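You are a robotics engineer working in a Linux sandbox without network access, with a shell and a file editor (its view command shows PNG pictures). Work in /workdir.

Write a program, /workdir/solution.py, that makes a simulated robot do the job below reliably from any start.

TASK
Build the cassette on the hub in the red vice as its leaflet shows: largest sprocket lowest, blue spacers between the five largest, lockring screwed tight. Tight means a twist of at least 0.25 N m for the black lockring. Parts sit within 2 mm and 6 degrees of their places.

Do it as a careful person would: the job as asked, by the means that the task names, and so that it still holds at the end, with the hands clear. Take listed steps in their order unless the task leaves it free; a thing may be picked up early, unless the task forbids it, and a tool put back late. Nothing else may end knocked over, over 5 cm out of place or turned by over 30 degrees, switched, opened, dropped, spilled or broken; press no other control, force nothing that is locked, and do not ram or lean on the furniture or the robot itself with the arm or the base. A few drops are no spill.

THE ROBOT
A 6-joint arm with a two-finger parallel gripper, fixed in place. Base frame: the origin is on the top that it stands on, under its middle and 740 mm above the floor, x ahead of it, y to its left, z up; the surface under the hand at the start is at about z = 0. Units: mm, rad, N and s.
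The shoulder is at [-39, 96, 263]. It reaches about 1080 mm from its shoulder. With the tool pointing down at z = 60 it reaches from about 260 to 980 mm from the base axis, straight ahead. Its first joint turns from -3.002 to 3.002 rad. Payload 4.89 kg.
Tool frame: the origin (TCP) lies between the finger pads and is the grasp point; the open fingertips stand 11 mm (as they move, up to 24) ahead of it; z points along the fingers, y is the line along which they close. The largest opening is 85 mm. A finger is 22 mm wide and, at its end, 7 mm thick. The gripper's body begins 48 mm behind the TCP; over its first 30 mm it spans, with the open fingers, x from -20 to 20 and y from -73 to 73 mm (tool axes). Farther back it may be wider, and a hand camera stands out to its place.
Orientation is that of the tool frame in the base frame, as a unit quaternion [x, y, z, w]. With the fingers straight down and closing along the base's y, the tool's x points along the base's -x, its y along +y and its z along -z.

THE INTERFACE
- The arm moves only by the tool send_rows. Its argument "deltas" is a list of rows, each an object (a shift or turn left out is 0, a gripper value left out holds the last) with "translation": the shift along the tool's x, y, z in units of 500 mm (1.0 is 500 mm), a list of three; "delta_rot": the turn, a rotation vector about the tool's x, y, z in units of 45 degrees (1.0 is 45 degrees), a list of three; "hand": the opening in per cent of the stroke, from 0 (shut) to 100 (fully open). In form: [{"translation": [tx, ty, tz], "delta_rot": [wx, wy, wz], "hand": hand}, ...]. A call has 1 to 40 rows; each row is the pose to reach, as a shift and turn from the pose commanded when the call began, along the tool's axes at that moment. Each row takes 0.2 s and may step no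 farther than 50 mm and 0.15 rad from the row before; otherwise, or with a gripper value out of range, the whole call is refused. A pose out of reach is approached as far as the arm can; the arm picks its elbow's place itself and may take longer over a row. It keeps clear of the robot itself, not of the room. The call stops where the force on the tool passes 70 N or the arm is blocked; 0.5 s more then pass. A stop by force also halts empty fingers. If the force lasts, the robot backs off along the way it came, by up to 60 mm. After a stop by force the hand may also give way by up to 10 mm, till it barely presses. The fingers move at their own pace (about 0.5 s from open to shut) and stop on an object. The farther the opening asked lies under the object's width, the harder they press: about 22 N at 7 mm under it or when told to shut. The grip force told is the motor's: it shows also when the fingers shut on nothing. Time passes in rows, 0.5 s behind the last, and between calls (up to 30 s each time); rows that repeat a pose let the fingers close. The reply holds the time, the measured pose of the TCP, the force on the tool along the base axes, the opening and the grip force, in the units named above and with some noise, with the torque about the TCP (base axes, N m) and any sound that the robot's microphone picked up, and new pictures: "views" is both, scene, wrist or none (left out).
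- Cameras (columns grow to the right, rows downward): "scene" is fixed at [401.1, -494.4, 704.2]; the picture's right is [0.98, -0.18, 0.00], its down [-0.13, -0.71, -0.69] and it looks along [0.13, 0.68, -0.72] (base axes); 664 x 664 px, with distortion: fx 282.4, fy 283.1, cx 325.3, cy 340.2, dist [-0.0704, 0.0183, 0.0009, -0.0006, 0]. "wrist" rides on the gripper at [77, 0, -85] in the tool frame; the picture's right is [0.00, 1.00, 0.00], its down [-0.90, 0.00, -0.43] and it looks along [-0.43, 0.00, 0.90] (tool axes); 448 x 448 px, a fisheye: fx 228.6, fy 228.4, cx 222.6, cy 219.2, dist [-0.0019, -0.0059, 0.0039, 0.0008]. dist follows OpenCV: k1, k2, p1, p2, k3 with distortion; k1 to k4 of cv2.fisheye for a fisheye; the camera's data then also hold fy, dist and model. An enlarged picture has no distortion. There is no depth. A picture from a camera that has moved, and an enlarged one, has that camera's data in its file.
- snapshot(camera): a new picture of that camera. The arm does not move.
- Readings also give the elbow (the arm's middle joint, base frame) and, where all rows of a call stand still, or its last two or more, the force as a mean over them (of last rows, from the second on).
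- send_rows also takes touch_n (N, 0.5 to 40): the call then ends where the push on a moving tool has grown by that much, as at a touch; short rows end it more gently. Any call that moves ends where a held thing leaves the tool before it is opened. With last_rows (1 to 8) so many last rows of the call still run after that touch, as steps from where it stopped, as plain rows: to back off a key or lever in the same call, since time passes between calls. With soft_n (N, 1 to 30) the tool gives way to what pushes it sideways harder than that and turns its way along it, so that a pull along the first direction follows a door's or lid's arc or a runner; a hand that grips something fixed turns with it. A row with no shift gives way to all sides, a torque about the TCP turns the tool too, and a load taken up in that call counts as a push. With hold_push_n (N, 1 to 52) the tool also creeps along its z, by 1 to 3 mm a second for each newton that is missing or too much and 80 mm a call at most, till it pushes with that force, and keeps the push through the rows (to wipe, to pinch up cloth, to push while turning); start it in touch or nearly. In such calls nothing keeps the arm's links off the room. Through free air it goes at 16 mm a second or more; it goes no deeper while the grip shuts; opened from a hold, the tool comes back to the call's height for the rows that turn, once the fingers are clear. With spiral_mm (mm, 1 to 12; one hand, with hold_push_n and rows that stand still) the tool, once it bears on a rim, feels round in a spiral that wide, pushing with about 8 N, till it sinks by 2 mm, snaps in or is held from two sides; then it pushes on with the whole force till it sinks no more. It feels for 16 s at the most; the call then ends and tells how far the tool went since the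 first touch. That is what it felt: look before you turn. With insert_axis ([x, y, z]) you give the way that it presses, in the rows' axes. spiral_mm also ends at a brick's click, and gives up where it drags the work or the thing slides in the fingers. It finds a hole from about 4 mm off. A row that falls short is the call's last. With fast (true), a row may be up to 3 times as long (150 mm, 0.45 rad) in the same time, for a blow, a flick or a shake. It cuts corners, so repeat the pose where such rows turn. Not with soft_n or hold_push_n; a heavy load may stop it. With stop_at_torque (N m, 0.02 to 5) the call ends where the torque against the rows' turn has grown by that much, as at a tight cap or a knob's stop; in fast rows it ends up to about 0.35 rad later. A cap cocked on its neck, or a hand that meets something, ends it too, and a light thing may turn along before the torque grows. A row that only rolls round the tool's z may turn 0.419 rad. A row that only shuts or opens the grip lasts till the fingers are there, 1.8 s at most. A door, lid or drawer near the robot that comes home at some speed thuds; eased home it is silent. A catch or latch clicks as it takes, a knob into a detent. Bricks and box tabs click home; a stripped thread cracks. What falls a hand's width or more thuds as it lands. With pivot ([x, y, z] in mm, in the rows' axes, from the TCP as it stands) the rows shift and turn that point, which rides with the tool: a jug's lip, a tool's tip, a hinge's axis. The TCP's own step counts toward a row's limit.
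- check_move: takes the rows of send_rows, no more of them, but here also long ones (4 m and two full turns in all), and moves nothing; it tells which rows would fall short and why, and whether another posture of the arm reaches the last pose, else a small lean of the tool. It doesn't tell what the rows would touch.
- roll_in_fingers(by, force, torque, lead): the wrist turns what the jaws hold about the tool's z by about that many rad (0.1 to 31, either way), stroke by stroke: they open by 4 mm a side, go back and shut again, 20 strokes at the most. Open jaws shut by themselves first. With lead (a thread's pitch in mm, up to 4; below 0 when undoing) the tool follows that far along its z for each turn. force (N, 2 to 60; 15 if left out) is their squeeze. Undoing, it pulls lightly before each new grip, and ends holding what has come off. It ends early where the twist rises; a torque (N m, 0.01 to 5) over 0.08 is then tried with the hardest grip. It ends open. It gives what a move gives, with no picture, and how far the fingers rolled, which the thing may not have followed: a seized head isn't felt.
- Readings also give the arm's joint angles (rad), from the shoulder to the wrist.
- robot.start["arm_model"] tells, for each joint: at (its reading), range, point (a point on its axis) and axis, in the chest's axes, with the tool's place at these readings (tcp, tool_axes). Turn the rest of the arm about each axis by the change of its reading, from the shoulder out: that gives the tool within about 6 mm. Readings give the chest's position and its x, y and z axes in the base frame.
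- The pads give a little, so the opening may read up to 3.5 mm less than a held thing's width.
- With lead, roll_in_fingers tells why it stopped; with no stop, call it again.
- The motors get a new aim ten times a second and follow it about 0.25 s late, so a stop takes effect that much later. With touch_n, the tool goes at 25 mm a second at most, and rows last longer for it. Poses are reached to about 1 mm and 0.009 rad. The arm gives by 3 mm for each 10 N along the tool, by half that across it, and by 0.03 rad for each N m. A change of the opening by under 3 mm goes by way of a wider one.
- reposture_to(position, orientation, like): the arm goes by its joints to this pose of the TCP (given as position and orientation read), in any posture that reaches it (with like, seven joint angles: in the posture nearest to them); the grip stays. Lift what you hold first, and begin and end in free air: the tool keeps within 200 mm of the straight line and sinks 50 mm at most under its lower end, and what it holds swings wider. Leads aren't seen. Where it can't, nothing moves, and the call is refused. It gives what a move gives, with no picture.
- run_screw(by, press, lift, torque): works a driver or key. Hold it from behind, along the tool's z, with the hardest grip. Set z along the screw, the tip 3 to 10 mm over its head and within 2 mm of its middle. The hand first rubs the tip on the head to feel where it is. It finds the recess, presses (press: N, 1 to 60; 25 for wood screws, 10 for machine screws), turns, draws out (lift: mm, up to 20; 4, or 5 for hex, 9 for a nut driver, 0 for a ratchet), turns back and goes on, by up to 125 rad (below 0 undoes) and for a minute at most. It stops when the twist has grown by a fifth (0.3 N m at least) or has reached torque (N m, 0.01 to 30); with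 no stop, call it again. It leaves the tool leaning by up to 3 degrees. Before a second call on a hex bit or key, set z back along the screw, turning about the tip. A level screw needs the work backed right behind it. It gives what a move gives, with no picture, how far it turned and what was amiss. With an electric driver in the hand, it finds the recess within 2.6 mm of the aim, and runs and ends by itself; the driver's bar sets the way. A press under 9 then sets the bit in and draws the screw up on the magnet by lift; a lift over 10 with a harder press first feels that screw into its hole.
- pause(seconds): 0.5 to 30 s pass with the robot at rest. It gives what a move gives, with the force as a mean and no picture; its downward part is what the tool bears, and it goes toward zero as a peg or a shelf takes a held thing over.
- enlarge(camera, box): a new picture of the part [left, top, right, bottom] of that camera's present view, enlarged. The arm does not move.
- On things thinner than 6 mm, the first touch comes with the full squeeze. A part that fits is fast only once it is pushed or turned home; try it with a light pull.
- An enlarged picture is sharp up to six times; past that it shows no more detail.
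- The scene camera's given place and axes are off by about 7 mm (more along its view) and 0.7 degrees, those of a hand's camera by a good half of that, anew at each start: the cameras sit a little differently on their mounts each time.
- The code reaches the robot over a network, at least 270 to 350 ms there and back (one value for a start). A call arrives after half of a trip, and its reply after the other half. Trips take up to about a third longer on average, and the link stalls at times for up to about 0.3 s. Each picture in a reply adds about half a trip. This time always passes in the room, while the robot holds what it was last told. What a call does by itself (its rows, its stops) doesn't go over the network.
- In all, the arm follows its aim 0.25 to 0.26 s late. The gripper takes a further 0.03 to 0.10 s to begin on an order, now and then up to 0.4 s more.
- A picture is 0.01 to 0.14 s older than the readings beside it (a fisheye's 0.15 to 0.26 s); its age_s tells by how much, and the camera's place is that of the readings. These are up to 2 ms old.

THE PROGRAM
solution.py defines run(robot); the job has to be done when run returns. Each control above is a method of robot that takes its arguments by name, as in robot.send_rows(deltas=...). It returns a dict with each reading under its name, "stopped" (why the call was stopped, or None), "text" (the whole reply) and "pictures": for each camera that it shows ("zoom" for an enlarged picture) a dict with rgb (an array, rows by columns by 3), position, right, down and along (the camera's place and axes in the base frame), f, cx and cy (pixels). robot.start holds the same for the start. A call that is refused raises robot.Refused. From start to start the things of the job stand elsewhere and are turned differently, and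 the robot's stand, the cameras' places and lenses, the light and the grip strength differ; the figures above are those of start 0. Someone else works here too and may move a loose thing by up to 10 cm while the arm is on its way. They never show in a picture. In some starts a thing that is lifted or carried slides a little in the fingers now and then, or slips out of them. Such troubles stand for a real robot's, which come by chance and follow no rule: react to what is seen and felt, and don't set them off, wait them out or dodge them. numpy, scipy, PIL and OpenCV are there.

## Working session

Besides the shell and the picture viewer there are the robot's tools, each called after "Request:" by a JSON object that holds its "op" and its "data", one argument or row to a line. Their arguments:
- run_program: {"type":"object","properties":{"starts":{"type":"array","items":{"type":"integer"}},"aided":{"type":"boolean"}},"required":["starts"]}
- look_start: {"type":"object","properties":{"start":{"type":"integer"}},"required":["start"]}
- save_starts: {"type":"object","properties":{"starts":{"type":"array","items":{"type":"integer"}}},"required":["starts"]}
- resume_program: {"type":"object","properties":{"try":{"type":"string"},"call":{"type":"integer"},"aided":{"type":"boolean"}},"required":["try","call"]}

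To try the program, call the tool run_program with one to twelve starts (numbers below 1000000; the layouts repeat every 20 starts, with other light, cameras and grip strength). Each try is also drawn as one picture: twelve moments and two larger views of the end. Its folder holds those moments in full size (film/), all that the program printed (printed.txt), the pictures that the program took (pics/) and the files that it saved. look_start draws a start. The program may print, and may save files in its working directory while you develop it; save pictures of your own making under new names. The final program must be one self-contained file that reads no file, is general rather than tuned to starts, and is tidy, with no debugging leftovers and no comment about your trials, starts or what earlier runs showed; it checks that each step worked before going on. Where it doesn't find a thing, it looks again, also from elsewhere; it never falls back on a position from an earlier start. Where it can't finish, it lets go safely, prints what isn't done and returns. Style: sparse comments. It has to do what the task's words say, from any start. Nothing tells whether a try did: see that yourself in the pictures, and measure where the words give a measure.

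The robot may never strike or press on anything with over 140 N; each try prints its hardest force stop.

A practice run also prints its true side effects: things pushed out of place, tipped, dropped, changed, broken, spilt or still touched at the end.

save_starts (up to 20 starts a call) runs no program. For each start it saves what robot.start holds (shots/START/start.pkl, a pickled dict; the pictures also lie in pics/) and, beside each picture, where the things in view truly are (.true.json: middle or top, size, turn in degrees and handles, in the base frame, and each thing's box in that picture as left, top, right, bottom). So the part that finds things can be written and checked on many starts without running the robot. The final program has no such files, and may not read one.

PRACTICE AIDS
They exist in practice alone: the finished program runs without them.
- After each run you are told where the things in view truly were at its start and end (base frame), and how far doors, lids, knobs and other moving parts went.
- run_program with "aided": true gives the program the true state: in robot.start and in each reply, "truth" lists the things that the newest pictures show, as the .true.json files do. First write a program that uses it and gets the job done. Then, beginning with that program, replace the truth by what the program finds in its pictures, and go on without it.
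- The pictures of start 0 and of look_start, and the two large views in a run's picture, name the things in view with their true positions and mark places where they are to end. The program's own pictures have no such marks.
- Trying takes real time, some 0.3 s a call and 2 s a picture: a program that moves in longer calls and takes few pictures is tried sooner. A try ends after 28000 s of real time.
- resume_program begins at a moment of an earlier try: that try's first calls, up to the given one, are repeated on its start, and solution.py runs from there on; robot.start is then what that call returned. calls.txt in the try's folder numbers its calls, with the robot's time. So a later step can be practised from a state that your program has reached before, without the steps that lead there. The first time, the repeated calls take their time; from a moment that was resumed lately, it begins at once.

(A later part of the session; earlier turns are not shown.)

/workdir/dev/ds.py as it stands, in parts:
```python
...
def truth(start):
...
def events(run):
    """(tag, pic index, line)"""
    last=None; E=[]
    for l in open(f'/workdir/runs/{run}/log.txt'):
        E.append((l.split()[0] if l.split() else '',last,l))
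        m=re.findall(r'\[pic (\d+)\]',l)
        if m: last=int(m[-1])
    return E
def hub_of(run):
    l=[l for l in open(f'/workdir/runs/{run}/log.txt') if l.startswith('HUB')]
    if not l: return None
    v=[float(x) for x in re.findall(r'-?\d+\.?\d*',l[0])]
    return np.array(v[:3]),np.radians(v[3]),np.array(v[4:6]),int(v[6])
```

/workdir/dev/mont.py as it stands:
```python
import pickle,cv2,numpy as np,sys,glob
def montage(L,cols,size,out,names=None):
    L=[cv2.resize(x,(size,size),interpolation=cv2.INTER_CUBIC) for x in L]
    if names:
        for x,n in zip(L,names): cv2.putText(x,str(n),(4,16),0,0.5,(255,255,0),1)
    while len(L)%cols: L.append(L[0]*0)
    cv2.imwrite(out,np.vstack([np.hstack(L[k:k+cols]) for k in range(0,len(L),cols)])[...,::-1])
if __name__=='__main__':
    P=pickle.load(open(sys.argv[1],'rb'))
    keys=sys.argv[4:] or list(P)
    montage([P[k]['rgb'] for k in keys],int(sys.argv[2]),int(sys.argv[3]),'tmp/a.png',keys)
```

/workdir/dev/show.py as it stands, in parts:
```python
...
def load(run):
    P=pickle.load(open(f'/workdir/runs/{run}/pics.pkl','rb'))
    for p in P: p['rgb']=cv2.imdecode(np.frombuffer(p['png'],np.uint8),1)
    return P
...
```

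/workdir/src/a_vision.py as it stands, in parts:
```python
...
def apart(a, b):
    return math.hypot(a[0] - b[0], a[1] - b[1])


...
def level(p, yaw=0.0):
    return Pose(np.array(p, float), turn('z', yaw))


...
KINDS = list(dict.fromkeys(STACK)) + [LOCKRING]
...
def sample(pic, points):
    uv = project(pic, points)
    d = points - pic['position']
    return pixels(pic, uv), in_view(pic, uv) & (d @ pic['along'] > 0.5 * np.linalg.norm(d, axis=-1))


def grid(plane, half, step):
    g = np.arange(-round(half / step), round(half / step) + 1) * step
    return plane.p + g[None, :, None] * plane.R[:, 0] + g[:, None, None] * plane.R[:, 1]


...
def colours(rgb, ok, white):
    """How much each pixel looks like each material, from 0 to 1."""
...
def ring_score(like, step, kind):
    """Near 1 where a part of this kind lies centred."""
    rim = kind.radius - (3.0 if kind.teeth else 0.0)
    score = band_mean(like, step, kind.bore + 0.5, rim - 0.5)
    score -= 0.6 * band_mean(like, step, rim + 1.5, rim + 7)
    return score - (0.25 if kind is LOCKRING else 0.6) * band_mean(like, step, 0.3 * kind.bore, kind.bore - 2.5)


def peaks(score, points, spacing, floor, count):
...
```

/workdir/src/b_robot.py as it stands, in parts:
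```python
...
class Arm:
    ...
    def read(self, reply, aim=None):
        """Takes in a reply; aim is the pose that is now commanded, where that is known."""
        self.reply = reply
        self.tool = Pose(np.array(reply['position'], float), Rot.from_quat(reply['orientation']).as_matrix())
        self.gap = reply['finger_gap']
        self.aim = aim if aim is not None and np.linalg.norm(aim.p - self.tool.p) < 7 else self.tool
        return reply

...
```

```bash
cd /workdir && cat src/z_debug.py build.sh dev/sum.sh dev/show.py dev/ds.py dev/t4.py; ls runs dev tmp | head -120; nproc
```

```text
import pickle as _pickle
np.set_printoptions(suppress=True, precision=2, linewidth=200)
_LOG, _PICS, _STATES = [], [], {}
RESUME = None
def deg(x): return np.round(np.degrees(x), 1)
def dbg(*a): _LOG.append(' '.join(str(round(float(x), 2)) if isinstance(x, (float, np.floating)) else str(x) for x in a))
def keep(pic, tool):
    _PICS.append({**{k: v for k, v in pic.items() if k != 'rgb'}, 'png': cv2.imencode('.png', pic['rgb'])[1].tobytes(), 'tool': (tool.p, tool.R), 'call': _N[0]})
    _LOG.append(f'      [pic {len(_PICS) - 1}]')
_N = [0]
class _Counted:
    def __init__(self, robot): self._r = robot; self.start = robot.start; self.Refused = robot.Refused
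    def __getattr__(self, name):
        f = getattr(self._r, name)
        def g(**k):
            _N[0] += 1
            return f(**k)
        return g
def _plain(v):
    if isinstance(v, Pose): return ('Pose', v.p, v.R)
    if isinstance(v, Kind): return ('Kind', v.name)
    if isinstance(v, list): return [_plain(x) for x in v]
    return v
def _rich(v):
    if isinstance(v, tuple) and isinstance(v[0], str) and v[0] == 'Pose': return Pose(v[1], v[2])
    if isinstance(v, tuple) and isinstance(v[0], str) and v[0] == 'Kind': return next(k for k in KINDS if k.name == v[1])
    if isinstance(v, list): return [_rich(x) for x in v]
    return v
def mark(job, label):
    dbg('==', label, 'call', _N[0], 't', job.arm.reply['time'])
    _STATES[_N[0]] = _pickle.dumps(({k: _plain(v) for k, v in vars(job).items() if k not in ('arm', 'bench')},
        {k: _plain(v) if k != 'reply' else {a: b for a, b in v.items() if a != 'pictures'} for k, v in vars(job.arm).items() if k != 'robot'}))
def restore(job):
    j, a = _pickle.loads(_pickle.load(open(f'/workdir/runs/{RESUME[0]}/states.pkl', 'rb'))[RESUME[1]])
    for k, v in j.items(): setattr(job, k, _rich(v))
    for k, v in a.items(): setattr(job.arm, k, _rich(v))
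    _N[0] = RESUME[1]
_init = Job.__init__
def _init2(self, robot):
    if RESUME:
        robot.start = dict(robot.start, pictures={'wrist': None}, position=[0, 0, 0], orientation=[0, 0, 0, 1], finger_gap=0)
    _init(self, robot)
    if RESUME: restore(self)
Job.__init__ = _init2
_run = run
def run(robot):
    _LOG.clear(); _PICS.clear()
    try:
        _run(_Counted(robot))
    finally:
        open('log.txt', 'w').write('\n'.join(_LOG).replace('\n      [pic', ' [pic') + '\n')
        _pickle.dump(_PICS, open('pics.pkl', 'wb'))
        _pickle.dump(_STATES, open('states.pkl', 'wb'))
#!/bin/bash
cd /workdir
if [ "$1" = debug ]; then cat src/a_vision.py src/b_robot.py src/z_debug.py $2 > solution.py
else cat src/a_vision.py src/b_robot.py | grep -v '#D$' > solution.py; fi
python3 -c "import ast;ast.parse(open('/workdir/solution.py').read())"
#!/bin/bash
cd /workdir
for d in runs/$1_*; do echo "#### $d $(tail -1 $d/printed.txt | cut -c1-100) | grip $(grep -m1 gripped $d/log.txt | cut -d' ' -f5) felt $(grep -c felt $d/log.txt) | $(grep rolled $d/log.txt | awk '{printf "%s/%s/%s ", $2,$3,$4}') ring $(grep ' ring' $d/log.txt | tail -1 | cut -c7-40)"; awk '/^==/{p=$2} /MISHAP|SOUND|pressed|pushed|passed its limit|blocked/{print "    ",p,$0}' $d/log.txt | cut -c1-140; done
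import pickle,sys,cv2,numpy as np
sys.path.insert(0,'/workdir/dev')
from mont import montage
def load(run):
    P=pickle.load(open(f'/workdir/runs/{run}/pics.pkl','rb'))
    for p in P: p['rgb']=cv2.imdecode(np.frombuffer(p['png'],np.uint8),1)
    return P
if __name__=='__main__':
    P=load(sys.argv[1]); ks=[int(k) for k in sys.argv[4:]]
    montage([P[k]['rgb'] for k in ks],int(sys.argv[2]),int(sys.argv[3]),'/workdir/tmp/a.png',ks)
"""dataset helpers: logged pictures with truth"""
import re,json,glob,os,sys,pickle,numpy as np
sys.path.insert(0,'/workdir/dev')
from show import load
NAMES={'eighteen':18,'seventeen':17,'sixteen':16,'fifteen':15,'fourteen':14,'thirteen':13,'twelve':12}
def truth(start):
    T={}
    for s in range(start%20,120,20):
      for f in glob.glob(f'/workdir/shots/{s}/pics/*.true.json'):
        for t in json.load(open(f))['things']:
            T.setdefault((t['name'],round(t['centre'][0]/9),round(t['centre'][1]/9)),t)
    out=[]
    for t in T.values():
        n=t['name']
        k=f"{NAMES[n.split('-')[0]]}-tooth sprocket" if '-tooth' in n else 'spacer' if n=='sprocket spacer' else 'lockring' if 'lockring' in n else n
        c=np.array(t['centre'],float)
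        if not any(k==a and np.hypot(*(c-b)[:2])<9 for a,b,_ in out): out.append((k,c,np.radians(t['yaw'])))
    return out
def events(run):
    """(tag, pic index, line)"""
    last=None; E=[]
    for l in open(f'/workdir/runs/{run}/log.txt'):
        E.append((l.split()[0] if l.split() else '',last,l))
        m=re.findall(r'\[pic (\d+)\]',l)
        if m: last=int(m[-1])
    return E
def hub_of(run):
    l=[l for l in open(f'/workdir/runs/{run}/log.txt') if l.startswith('HUB')]
    if not l: return None
    v=[float(x) for x in re.findall(r'-?\d+\.?\d*',l[0])]
    return np.array(v[:3]),np.radians(v[3]),np.array(v[4:6]),int(v[6])
exec(open('src/a_vision.py').read())
import sys,time; sys.path.insert(0,'dev')
from ds import *
np.set_printoptions(suppress=True,precision=2,linewidth=200)
def polar(n,step):
    y,x=np.mgrid[-n:n+1,-n:n+1]*step
    return np.hypot(x,y),np.arctan2(y,x)
def corr(image,kernel):
    return cv2.filter2D(image,-1,kernel.astype(np.float32),borderType=cv2.BORDER_CONSTANT)
def teeth_score(image,step,kind):
    r,t=polar(int(kind.radius/step),step)
    band=((r>kind.radius-4.0)&(r<kind.radius-1.0))*1.0; band/=band.sum()
    wave=corr(image,band*np.cos(kind.teeth*t))+1j*corr(image,band*np.sin(kind.teeth*t))
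    var=corr((image**2).sum(-1),band)-(corr(image,band)**2).sum(-1)
    return np.sqrt(2*(abs(wave)**2).sum(-1)/(var.clip(0)+0.15))
def edge_field(image):
    image=cv2.GaussianBlur(image,(0,0),0.6)
    g=(cv2.Sobel(image,-1,1,0)+1j*cv2.Sobel(image,-1,0,1))/8
    e=(abs(g)**2).sum(-1)
    return ((g**2).sum(-1)/(e+0.03)).astype(np.complex64)
def circle_score(field,step,radius):
    r,t=polar(int((radius+2)/step),step)
    band=np.exp(-0.5*((r-radius)/0.6)**2); band/=band.sum()
    return corr(field.real.copy(),band*np.cos(2*t))+corr(field.imag.copy(),band*np.sin(2*t))
runs=sorted(os.path.basename(d) for d in glob.glob('runs/01[56]_start*'))
for run in runs:
    h=hub_of(run)
    if h is None: continue
    P=load(run); T=truth(int(run.split('start')[1])); hub,_,white,k0=h
    pts=grid(level([hub[0],hub[1],16]),440,1)
    res={k:[] for k in KINDS}; t0=time.time()
    for pic in P[k0:k0+4]:
        rgb,ok=sample(pic,pts); im=np.sqrt(rgb+4); f=edge_field(im)
        for kind in KINDS:
            if kind.teeth: sc=teeth_score(im,1,kind)
            else: sc=np.minimum(circle_score(f,1,kind.radius),circle_score(f,1,kind.bore))
            res[kind]+=peaks(sc*ok,pts,20,0.1,8)
    line=[]
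    for kind in KINDS:
        tr=[c for n,c,_ in T if n==kind.name]
        hit=[max([s for s,p in res[kind] if apart(p,c)<6],default=0) for c in tr]
        miss=max([(s,p) for s,p in res[kind] if all(apart(p,c)>15 for c in tr)],key=lambda r:r[0],default=(0,0))
        line.append(f"{kind.name[:2]} {min(hit,default=-1):.2f}/{miss[0]:.2f}")
    print(run,round(time.time()-t0),' '.join(line))
dev:
base.py
ds.py
e1.py
e2.py
e3.py
e4.py
e5.py
e6.py
e7.py
expo.py
fit.py
g1.py
g10.py
g2.py
g3.py
g4.py
g5.py
g6.py
g7.py
g8.py
g9.py
mont.py
show.py
sum.sh
t1.py
t2.py
t3.py
t4.py

runs:
002_start0
003_start0
004_start0
005_start0
006_start3
007_start0
007_start12
007_start15
007_start2
007_start3
007_start8
008_start2
009_start0
010_start0
011_start0
012_start0
013_start0
014_start0
015_start1
015_start4
015_start5
015_start6
016_start10
016_start11
016_start12
016_start13
016_start14
016_start16
016_start17
016_start19
016_start6
016_start7
016_start8
016_start9

tmp:
a.png
err.pkl
sc0.png
sc12.png
sc18.png
sc6.png
sol_009.py
w.png
x1.py
2
```

View /workdir/start0/pics/000_scene.png

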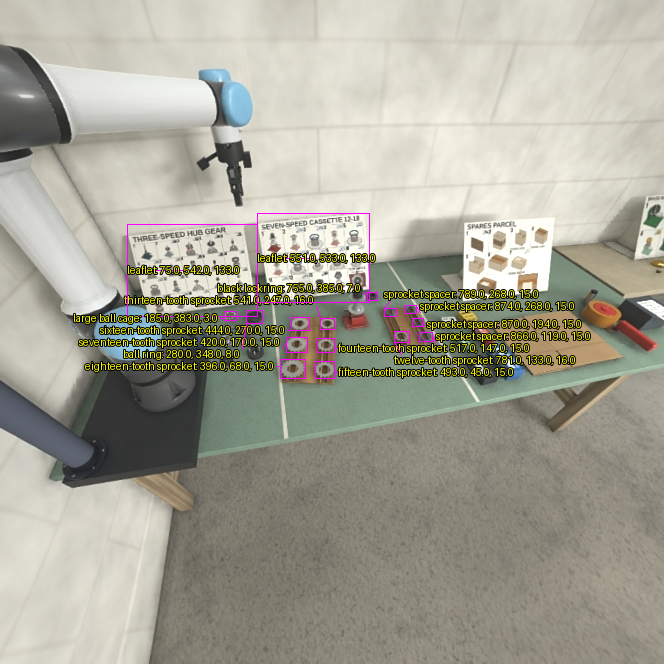

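```bash
cd /workdir && cat runs/016_start14/log.txt | tail -40 | cut -c1-400; grep -n HUB runs/016_start6/log.txt; python3 dev/show.py 016_start6 2 500 9 10 11 12
```

```text
 again [465.53 247.87  16.09] -5.7 0.7 0.98
 down [-0.97 -0.38  0.43] True
 gripped 58.2 57.59 41.7 [ 0.37  0.93 -0.83] [-0.8, 0.9, 0.2] [pic 55]
 in hand [ 1.3  -0.16 10.17] moved [ 0.35 -0.16 -0.43] tilt 0.8 dyaw 0.0 0.93 58.2 [pic 56]
 in hand [ 1.26 -0.11 10.19] moved [-0.04  0.05  0.02] tilt 0.2 dyaw 0.0 0.92 58.2
 off [ 0.79 -0.29  4.22] -0.3 0.2
 lowered: top -5.96 lowest -0.81 xy [ 0.34 -0.44] [0.2, -0.3, -0.4] [pic 57]
 seated -1.25 yaw 0.2 tilt 2.0 0.57 141
== 13-tooth sprocket call 203 t 317.3 [pic 58]
 inspect 13-tooth sprocket [660.42 168.16  18.74] -119.1 9.2 0.32 [pic 59]
 inspect 13-tooth sprocket [474.97 350.67  20.61] -5.6 0.9 0.99
 plan 84.4 0 rails 84.0 merit 17.46 clear 48.69 [pic 60]
 again [475.74 350.21  19.35] -5.7 0.7 0.98
 down [-0.6   0.9   0.26] True
 gripped 54.0 53.47 41.7 [-0.54  0.39  0.34] [-1.0, -0.1, -0.3] [pic 61]
 in hand [ 0.35 -0.14 12.77] moved [ 0.04 -0.14  0.11] tilt 0.4 dyaw 0.1 0.93 54.0 [pic 62]
 in hand [ 0.37 -0.1  12.7 ] moved [ 0.02  0.04 -0.07] tilt 0.1 dyaw -0.0 0.93 54.0
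 off [ 1.41 -0.71  8.05] -0.1 0.1
   stopped: stopped in row 5: the force on the tool changed by as much a [597.8 259.4 165.8] [0.5, -0.6, 0.3]
 lowered: top 0.19 lowest 4.58 xy [-0.79  0.51] [0.5, -0.6, 0.3]
   stopped: stopped in row 10: it sank and bears again, or is held from  [598.7 258.3 159.7] [0.1, -0.4, 1.0]
 felt: top -5.91 lowest -1.52 xy [ 0.  -0.7] [0.1, -0.4, 1.0] [pic 63]
 seated -1.3 yaw 0.2 tilt 1.9 0.51 142
== 12-tooth sprocket call 224 t 348.8 [pic 64]
 inspect 12-tooth sprocket [658.88 169.61  19.8 ] -20.7 1.0 0.94
 plan 99.3 0 rails 70.1 merit 5.59 clear 12.86 [pic 65]
 again [658.81 169.75  19.48] -20.7 0.7 0.98
 down [-0.34 -0.65  0.39] True
 gripped 49.2 49.33 41.4 [ 0.59  0.45 -0.29] [-0.2, 0.3, -0.2] [pic 66]
 in hand [ 0.2  -0.06 14.1 ] moved [-0.18 -0.06  0.08] tilt 1.5 dyaw 0.3 0.9 49.2 [pic 67]
 in hand [ 0.26 -0.03 13.97] moved [ 0.06  0.03 -0.12] tilt 0.3 dyaw 0.0 0.94 49.2
 off [-0.49  0.58  7.51] -0.2 0.3
 lowered: top -1.2 lowest -1.27 xy [ 0.34 -0.5 ] [0.1, -0.6, 0.2]
   stopped: stopped in row 10: it sank and bears again, or is held from  [599.  257.4 165.3] [-1.5, 1.3, 0.5]
 felt: top -1.6 lowest -1.68 xy [-0.05 -1.21] [-1.5, 1.3, 0.5] [pic 68]
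 seated -0.76 yaw -0.3 tilt 1.6 0.51 142
== lockring call 245 t 378.0 [pic 69]
 inspect lockring [620.43 399.75  -0.89] 16.3 17.0 0.2
   stopped: stopped in row 12: the arm was blocked (upper arm on somethi [207.5 181.6 188. ] [-0.3, 1.0, -0.3] [pic 70]
 inspect lockring [135.19 151.9   26.2 ] 10.2 1.7 0.52
18:HUB [649.52 257.85 147.83] 0.1 white [ 0.06 -0.05] [pic 9] [pic 10]
```

View /workdir/tmp/a.png

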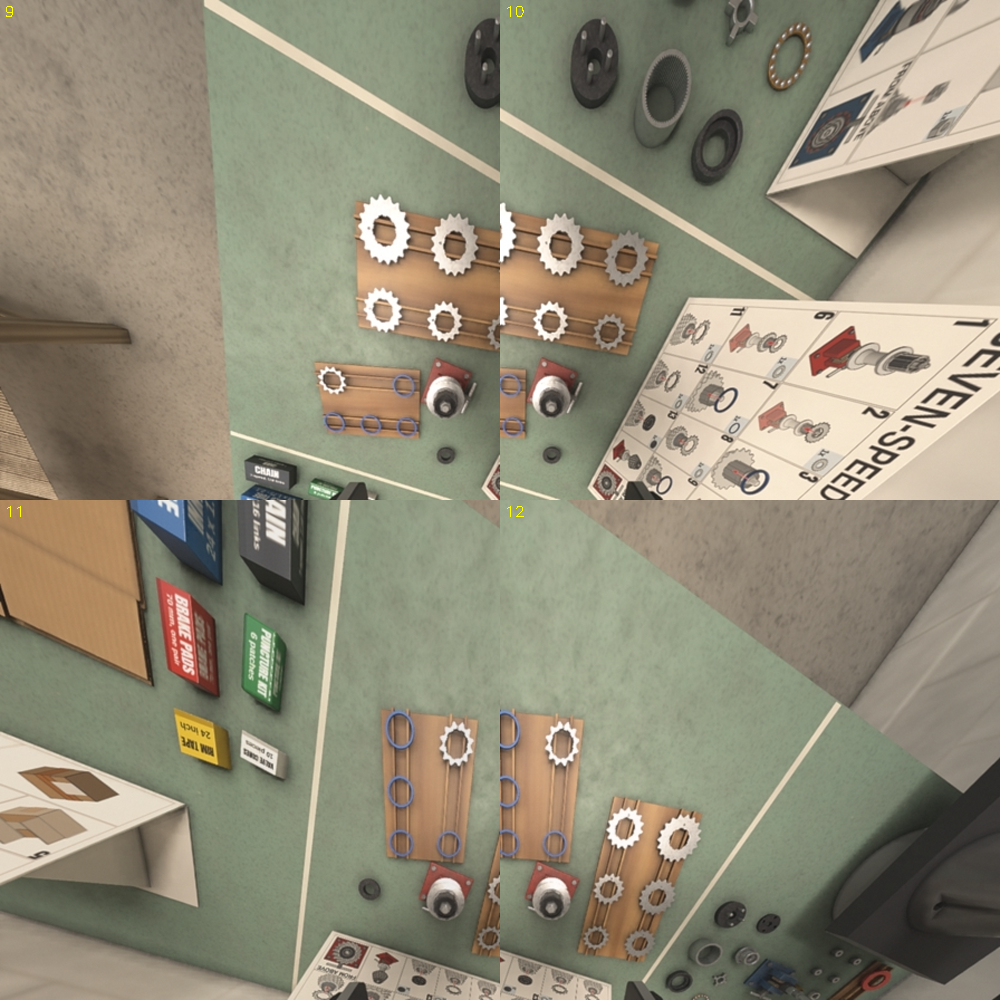

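```bash
cd /workdir && cat > dev/t5.py <<'EOF'
exec(open('src/a_vision.py').read())
import sys,time; sys.path.insert(0,'dev')
from ds import *
np.set_printoptions(suppress=True,precision=2,linewidth=200)
def polar(radius,step):
    n=int(radius/step)
    y,x=np.mgrid[-n:n+1,-n:n+1]*step
    return np.hypot(x,y),np.arctan2(y,x)
def corr(image,kernel):
    return cv2.filter2D(image,-1,kernel.astype(np.float32),borderType=cv2.BORDER_CONSTANT)
def teeth_score(image,step,kind):
    r,t=polar(kind.radius,step)
    band=np.clip(2.0-abs(r-kind.radius+2.5),0,1); band/=band.sum()
    wave=band*np.exp(1j*kind.teeth*t); wave-=band*wave.sum()
    power=(corr(image,wave.real)**2+corr(image,wave.imag)**2).sum(-1)
    var=corr((image**2).sum(-1),band)-(corr(image,band)**2).sum(-1)
    return np.sqrt(2*power/(var.clip(0)+0.15))
def edge_field(image):
    image=cv2.GaussianBlur(image,(0,0),0.6)
    g=(cv2.Sobel(image,-1,1,0)+1j*cv2.Sobel(image,-1,0,1))/8
    e=(abs(g)**2).sum(-1)
    return ((g**2).sum(-1)/(e+0.03)).astype(np.complex64)
def circle_score(field,step,radius):
    r,t=polar(radius+2,step)
    band=np.exp(-0.5*((r-radius)/0.6)**2); band/=band.sum()
    return corr(field.real.copy(),band*np.cos(2*t))+corr(field.imag.copy(),band*np.sin(2*t))
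if __name__=='__main__':
  runs=sorted(os.path.basename(d) for d in glob.glob('runs/01[56]_start*'))
  for run in runs:
    h=hub_of(run)
    if h is None: continue
    P=load(run); T=truth(int(run.split('start')[1])); hub,_,white,k0=h
    pts=grid(level([hub[0],hub[1],16]),400,1)
    res={k:[] for k in KINDS}; t0=time.time()
    for pic in P[k0:k0+4]:
        rgb,ok=sample(pic,pts); im=np.sqrt(rgb+4); f=edge_field(im); c=colours(rgb,ok,white)
        for kind in KINDS:
            if kind.teeth: sc=teeth_score(im,1,kind)
            else:
                sc=np.minimum(circle_score(f,1,kind.radius),circle_score(f,1,kind.bore)).clip(0)
                cs=ring_score(c[kind.colour],1,kind).clip(0)
                sc=np.sqrt(sc*cs)
            res[kind]+=peaks(sc*ok,pts,20,0.1,8)
    line=[]
    for kind in KINDS:
        tr=[c for n,c,_ in T if n==kind.name]
        hit=[max([s for s,p in res[kind] if apart(p,c)<6],default=0) for c in tr]
        miss=max([(s,p) for s,p in res[kind] if all(apart(p,c)>15 for c in tr)],key=lambda r:r[0],default=(0,0))
        line.append(f"{kind.name[:2]} {min(hit,default=-1):.2f}/{miss[0]:.2f}")
    print(run,round(time.time()-t0),' '.join(line))
EOF
timeout 570 python3 dev/t5.py
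```

```text
015_start1 10 18 0.82/0.59 sp 0.87/0.24 17 0.79/0.57 16 0.77/0.60 15 0.82/0.59 14 0.87/0.55 13 0.87/0.60 12 0.85/0.54 lo 0.71/0.79
015_start4 10 18 0.81/0.61 sp 0.87/0.30 17 0.82/0.55 16 0.77/0.58 15 0.82/0.58 14 0.82/0.60 13 0.82/0.60 12 0.79/0.57 lo 0.67/0.76
015_start5 10 18 0.82/0.59 sp 0.90/0.41 17 0.82/0.59 16 0.77/0.62 15 0.85/0.63 14 0.86/0.59 13 0.87/0.62 12 0.85/0.55 lo 0.68/0.69
015_start6 11 18 0.82/0.60 sp 0.73/0.26 17 0.82/0.58 16 0.77/0.60 15 0.83/0.59 14 0.85/0.59 13 0.87/0.60 12 0.83/0.53 lo 0.64/0.73
016_start10 11 18 0.73/0.61 sp 0.88/0.34 17 0.83/0.57 16 0.80/0.60 15 0.84/0.61 14 0.85/0.62 13 0.83/0.63 12 0.83/0.60 lo 0.65/0.70
016_start11 11 18 0.76/0.48 sp 0.90/0.31 17 0.67/0.60 16 0.67/0.60 15 0.85/0.62 14 0.87/0.58 13 0.86/0.58 12 0.83/0.53 lo 0.68/0.80
016_start12 12 18 0.85/0.58 sp 0.90/0.36 17 0.83/0.60 16 0.81/0.61 15 0.84/0.58 14 0.82/0.54 13 0.83/0.63 12 0.85/0.56 lo 0.71/0.78
016_start13 12 18 0.81/0.60 sp 0.90/0.39 17 0.79/0.56 16 0.66/0.58 15 0.81/0.61 14 0.85/0.59 13 0.82/0.60 12 0.82/0.54 lo 0.71/0.75
016_start14 12 18 0.81/0.59 sp 0.83/0.34 17 0.82/0.60 16 0.78/0.60 15 0.83/0.59 14 0.85/0.60 13 0.84/0.59 12 0.84/0.54 lo 0.73/0.77
016_start16 11 18 0.84/0.60 sp 0.81/0.23 17 0.83/0.57 16 0.78/0.60 15 0.82/0.58 14 0.85/0.58 13 0.80/0.62 12 0.84/0.55 lo 0.66/0.75
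016_start17 11 18 0.79/0.59 sp 0.89/0.24 17 0.81/0.54 16 0.74/0.59 15 0.79/0.53 14 0.80/0.50 13 0.81/0.58 12 0.80/0.50 lo 0.68/0.82
016_start19 11 18 0.82/0.58 sp 0.90/0.25 17 0.84/0.61 16 0.82/0.62 15 0.85/0.61 14 0.84/0.58 13 0.85/0.61 12 0.85/0.56 lo 0.71/0.76
016_start6 11 18 0.83/0.60 sp 0.74/0.26 17 0.82/0.59 16 0.78/0.60 15 0.84/0.59 14 0.85/0.57 13 0.85/0.61 12 0.84/0.53 lo 0.65/0.73
016_start8 13 18 0.83/0.61 sp 0.87/0.23 17 0.83/0.56 16 0.65/0.55 15 0.84/0.59 14 0.85/0.60 13 0.84/0.59 12 0.86/0.57 lo 0.60/0.77
016_start9 13 18 0.76/0.57 sp 0.89/0.43 17 0.80/0.56 16 0.78/0.61 15 0.84/0.65 14 0.88/0.66 13 0.86/0.62 12 0.85/0.56 lo 0.72/0.69
```

```bash
cd /workdir && python3 - <<'EOF'
import sys; sys.path.insert(0,'dev')
from ds import *
import pickle
for s in range(20):
    T=truth(s)
    st=pickle.load(open(f'shots/{s}/start.pkl','rb'))
    hub=[c for n,c,_ in T if 'hub' in n and 'gear' not in n]
    lr=[c for n,c,_ in T if n=='lockring']
    names=sorted(set(n for n,c,_ in T if 'tooth' not in n and n not in('spacer','lockring')))
    am=st['arm_model']
    j=am['joints'] if 'joints' in am else am
    print(s, np.round(lr).tolist(), np.round(st['chest position']), (np.round(j[0]['point']) if isinstance(j,list) else {k:(v[0] if isinstance(v,list) else v) for k,v in j.items()}) if s<20 else '')
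print(names)
EOF
```

```text
0 [[755.0, 385.0, 7.0]] [ -0.   0. 263.] {'at': 0.8039, 'range': [-2.96706, 2.96706], 'point': [60.0, 0.0, 0.0], 'axis': [0.0, 0.0, 1.0], 'slides': False, 'tcp': 305.5, 'tool_axes': [-1.0, 0.0008, 0.0001]}
1 [[273.0, 748.0, 7.0]] [ -0.  -0. 263.] {'at': 0.99431, 'range': [-2.96706, 2.96706], 'point': [60.0, 0.0, 0.0], 'axis': [0.0, 0.0, 1.0], 'slides': False, 'tcp': 212.8, 'tool_axes': [-1.0, 0.0003, 0.0]}
2 [[324.0, 764.0, 7.0]] [ -0.  -0. 263.] {'at': 1.00409, 'range': [-2.96706, 2.96706], 'point': [60.0, 0.0, 0.0], 'axis': [0.0, 0.0, 1.0], 'slides': False, 'tcp': 238.9, 'tool_axes': [-1.0, 0.0003, 0.0001]}
3 [[659.0, 393.0, 7.0]] [ -0.  -0. 263.] {'at': -0.76847, 'range': [-2.96706, 2.96706], 'point': [60.0, 0.0, 0.0], 'axis': [0.0, 0.0, 1.0], 'slides': False, 'tcp': 417.8, 'tool_axes': [-1.0, 0.0008, 0.0]}
4 [[315.0, 822.0, 7.0]] [ -0.  -0. 263.] {'at': 0.02985, 'range': [-2.96706, 2.96706], 'point': [60.0, 0.0, 0.0], 'axis': [0.0, 0.0, 1.0], 'slides': False, 'tcp': 576.0, 'tool_axes': [-1.0, 0.0002, -0.0001]}
5 [[685.0, 399.0, 7.0]] [ -0.  -0. 263.] {'at': -0.29182, 'range': [-2.96706, 2.96706], 'point': [60.0, 0.0, 0.0], 'axis': [0.0, 0.0, 1.0], 'slides': False, 'tcp': 548.1, 'tool_axes': [-1.0, 0.0, 0.0]}
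6 [[790.0, 313.0, 7.0]] [ -1.   0. 263.] {'at': 0.90251, 'range': [-2.96706, 2.96706], 'point': [60.0, 0.0, 0.0], 'axis': [0.0, 0.0, 1.0], 'slides': False, 'tcp': 309.7, 'tool_axes': [-1.0, -0.0001, -0.0005]}
7 [[775.0, 435.0, 7.0]] [  0.  -0. 263.] {'at': 0.50545, 'range': [-2.96706, 2.96706], 'point': [60.0, 0.0, 0.0], 'axis': [0.0, 0.0, 1.0], 'slides': False, 'tcp': 345.0, 'tool_axes': [-1.0, 0.0006, 0.0006]}
8 [[717.0, 359.0, 7.0]] [ -1.   0. 263.] {'at': 0.196, 'range': [-2.96706, 2.96706], 'point': [60.0, 0.0, 0.0], 'axis': [0.0, 0.0, 1.0], 'slides': False, 'tcp': 384.3, 'tool_axes': [-1.0, -0.0001, -0.002]}
9 [[688.0, 447.0, 7.0]] [  0.  -0. 263.] {'at': -0.42464, 'range': [-2.96706, 2.96706], 'point': [60.0, 0.0, 0.0], 'axis': [0.0, 0.0, 1.0], 'slides': False, 'tcp': 473.9, 'tool_axes': [-1.0, 0.0001, -0.0002]}
10 [[772.0, 368.0, 7.0]] [ -0.   0. 263.] {'at': 0.90076, 'range': [-2.96706, 2.96706], 'point': [60.0, 0.0, 0.0], 'axis': [0.0, 0.0, 1.0], 'slides': False, 'tcp': 227.1, 'tool_axes': [-1.0, 0.0007, 0.0]}
11 [[674.0, 383.0, 7.0]] [ -0.  -0. 263.] {'at': 1.01351, 'range': [-2.96706, 2.96706], 'point': [60.0, 0.0, 0.0], 'axis': [0.0, 0.0, 1.0], 'slides': False, 'tcp': 222.9, 'tool_axes': [-1.0, 0.0007, 0.0001]}
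12 [[352.0, 751.0, 7.0]] [ -0.  -0. 263.] {'at': 0.79255, 'range': [-2.96706, 2.96706], 'point': [60.0, 0.0, 0.0], 'axis': [0.0, 0.0, 1.0], 'slides': False, 'tcp': 326.6, 'tool_axes': [-1.0, 0.0001, -0.0004]}
13 [[876.0, 340.0, 7.0]] [ -1.   0. 263.] {'at': -0.53041, 'range': [-2.96706, 2.96706], 'point': [60.0, 0.0, 0.0], 'axis': [0.0, 0.0, 1.0], 'slides': False, 'tcp': 503.5, 'tool_axes': [-1.0, 0.0004, -0.0001]}
14 [[623.0, 394.0, 7.0]] [ -1.   0. 263.] {'at': -0.13212, 'range': [-2.96706, 2.96706], 'point': [60.0, 0.0, 0.0], 'axis': [0.0, 0.0, 1.0], 'slides': False, 'tcp': 437.1, 'tool_axes': [-1.0, 0.0004, 0.0]}
15 [[679.0, 380.0, 7.0]] [  0.  -0. 263.] {'at': 0.25307, 'range': [-2.96706, 2.96706], 'point': [60.0, 0.0, 0.0], 'axis': [0.0, 0.0, 1.0], 'slides': False, 'tcp': 374.8, 'tool_axes': [-1.0, 0.0007, 0.0]}
16 [[276.0, 778.0, 7.0]] [ -0.  -0. 263.] {'at': 0.85399, 'range': [-2.96706, 2.96706], 'point': [60.0, 0.0, 0.0], 'axis': [0.0, 0.0, 1.0], 'slides': False, 'tcp': 274.8, 'tool_axes': [-1.0, -0.0003, -0.0005]}
17 [[811.0, 368.0, 7.0]] [  0.  -0. 263.] {'at': 0.76463, 'range': [-2.96706, 2.96706], 'point': [60.0, 0.0, 0.0], 'axis': [0.0, 0.0, 1.0], 'slides': False, 'tcp': 281.6, 'tool_axes': [-1.0, 0.0008, 0.0]}
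18 [[692.0, 307.0, 7.0]] [  0.   0. 263.] {'at': 0.57142, 'range': [-2.96706, 2.96706], 'point': [60.0, 0.0, 0.0], 'axis': [0.0, 0.0, 1.0], 'slides': False, 'tcp': 409.3, 'tool_axes': [-1.0, 0.0004, -0.0001]}
19 [[310.0, 870.0, 7.0]] [ -0.  -0. 263.] {'at': 0.43895, 'range': [-2.96706, 2.96706], 'point': [60.0, 0.0, 0.0], 'axis': [0.0, 0.0, 1.0], 'slides': False, 'tcp': 397.4, 'tool_axes': [-1.0, 0.0004, 0.0001]}
['ball ring', 'gear ring', 'large ball cage', 'leaflet', 'planet cage', 'sliding clutch', 'splined driver', 'sprocket rest']
```

```bash
cd /workdir && cat > dev/t6.py <<'EOF'
import sys; sys.path.insert(0,'dev')
from ds import *
from mont import montage
ims=[];lab=[]
for d in sorted(glob.glob('runs/01[456]_start*')):
    run=os.path.basename(d)
    E=events(run); P=None
    for tag,k,l in E:
        if tag=='inspect' and 'lockring' in l:
            P=P or load(run); ims.append(P[k]['rgb']); lab.append(run[2:].replace('start','')+':'+str(k)+' '+l.split('[pic')[0].split()[-1]); print(run,k,l.strip())
montage(ims,5,240,'tmp/a.png',lab)
EOF
python3 dev/t6.py
```

```text
015_start4 81 inspect lockring [315.42 821.71  14.75] 8.0 1.1 0.87
015_start5 68 inspect lockring [684.64 399.39  14.51] 1.5 0.2 0.83
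016_start10 68 inspect lockring [771.32 368.07  15.12] 13.7 0.6 0.82
016_start11 68 inspect lockring [673.64 382.15  15.06] -5.0 1.2 0.65
016_start11 70 inspect lockring [670.92 379.57  13.  ] 0.0 0.0 0.0
016_start11 71 inspect lockring [136.95 150.5   27.25] -1.0 9.1 0.41
016_start11 72 inspect lockring [744.92 544.57  13.  ] 0.0 0.0 0.0 [pic 73] [pic 74]
016_start11 75 inspect lockring [749.73 391.93  15.18] -0.9 0.2 0.78
016_start12 71 inspect lockring [353.18 751.31  12.63] 8.0 14.7 0.55
016_start13 68 inspect lockring [875.78 339.65  14.3 ] 8.3 0.1 0.84
016_start14 69 inspect lockring [620.43 399.75  -0.89] 16.3 17.0 0.2
016_start14 70 inspect lockring [135.19 151.9   26.2 ] 10.2 1.7 0.52
016_start16 82 inspect lockring [276.5  777.87  14.41] 1.0 0.8 0.75
016_start17 69 inspect lockring [810.27 367.3   14.74] 13.0 0.4 0.72
016_start19 68 inspect lockring [309.56 870.66  14.35] 9.8 0.2 0.85
016_start8 69 inspect lockring [716.81 358.51  15.32] 13.0 14.5 0.63
016_start9 68 inspect lockring [687.75 446.75  14.55] -1.0 0.9 0.82
```

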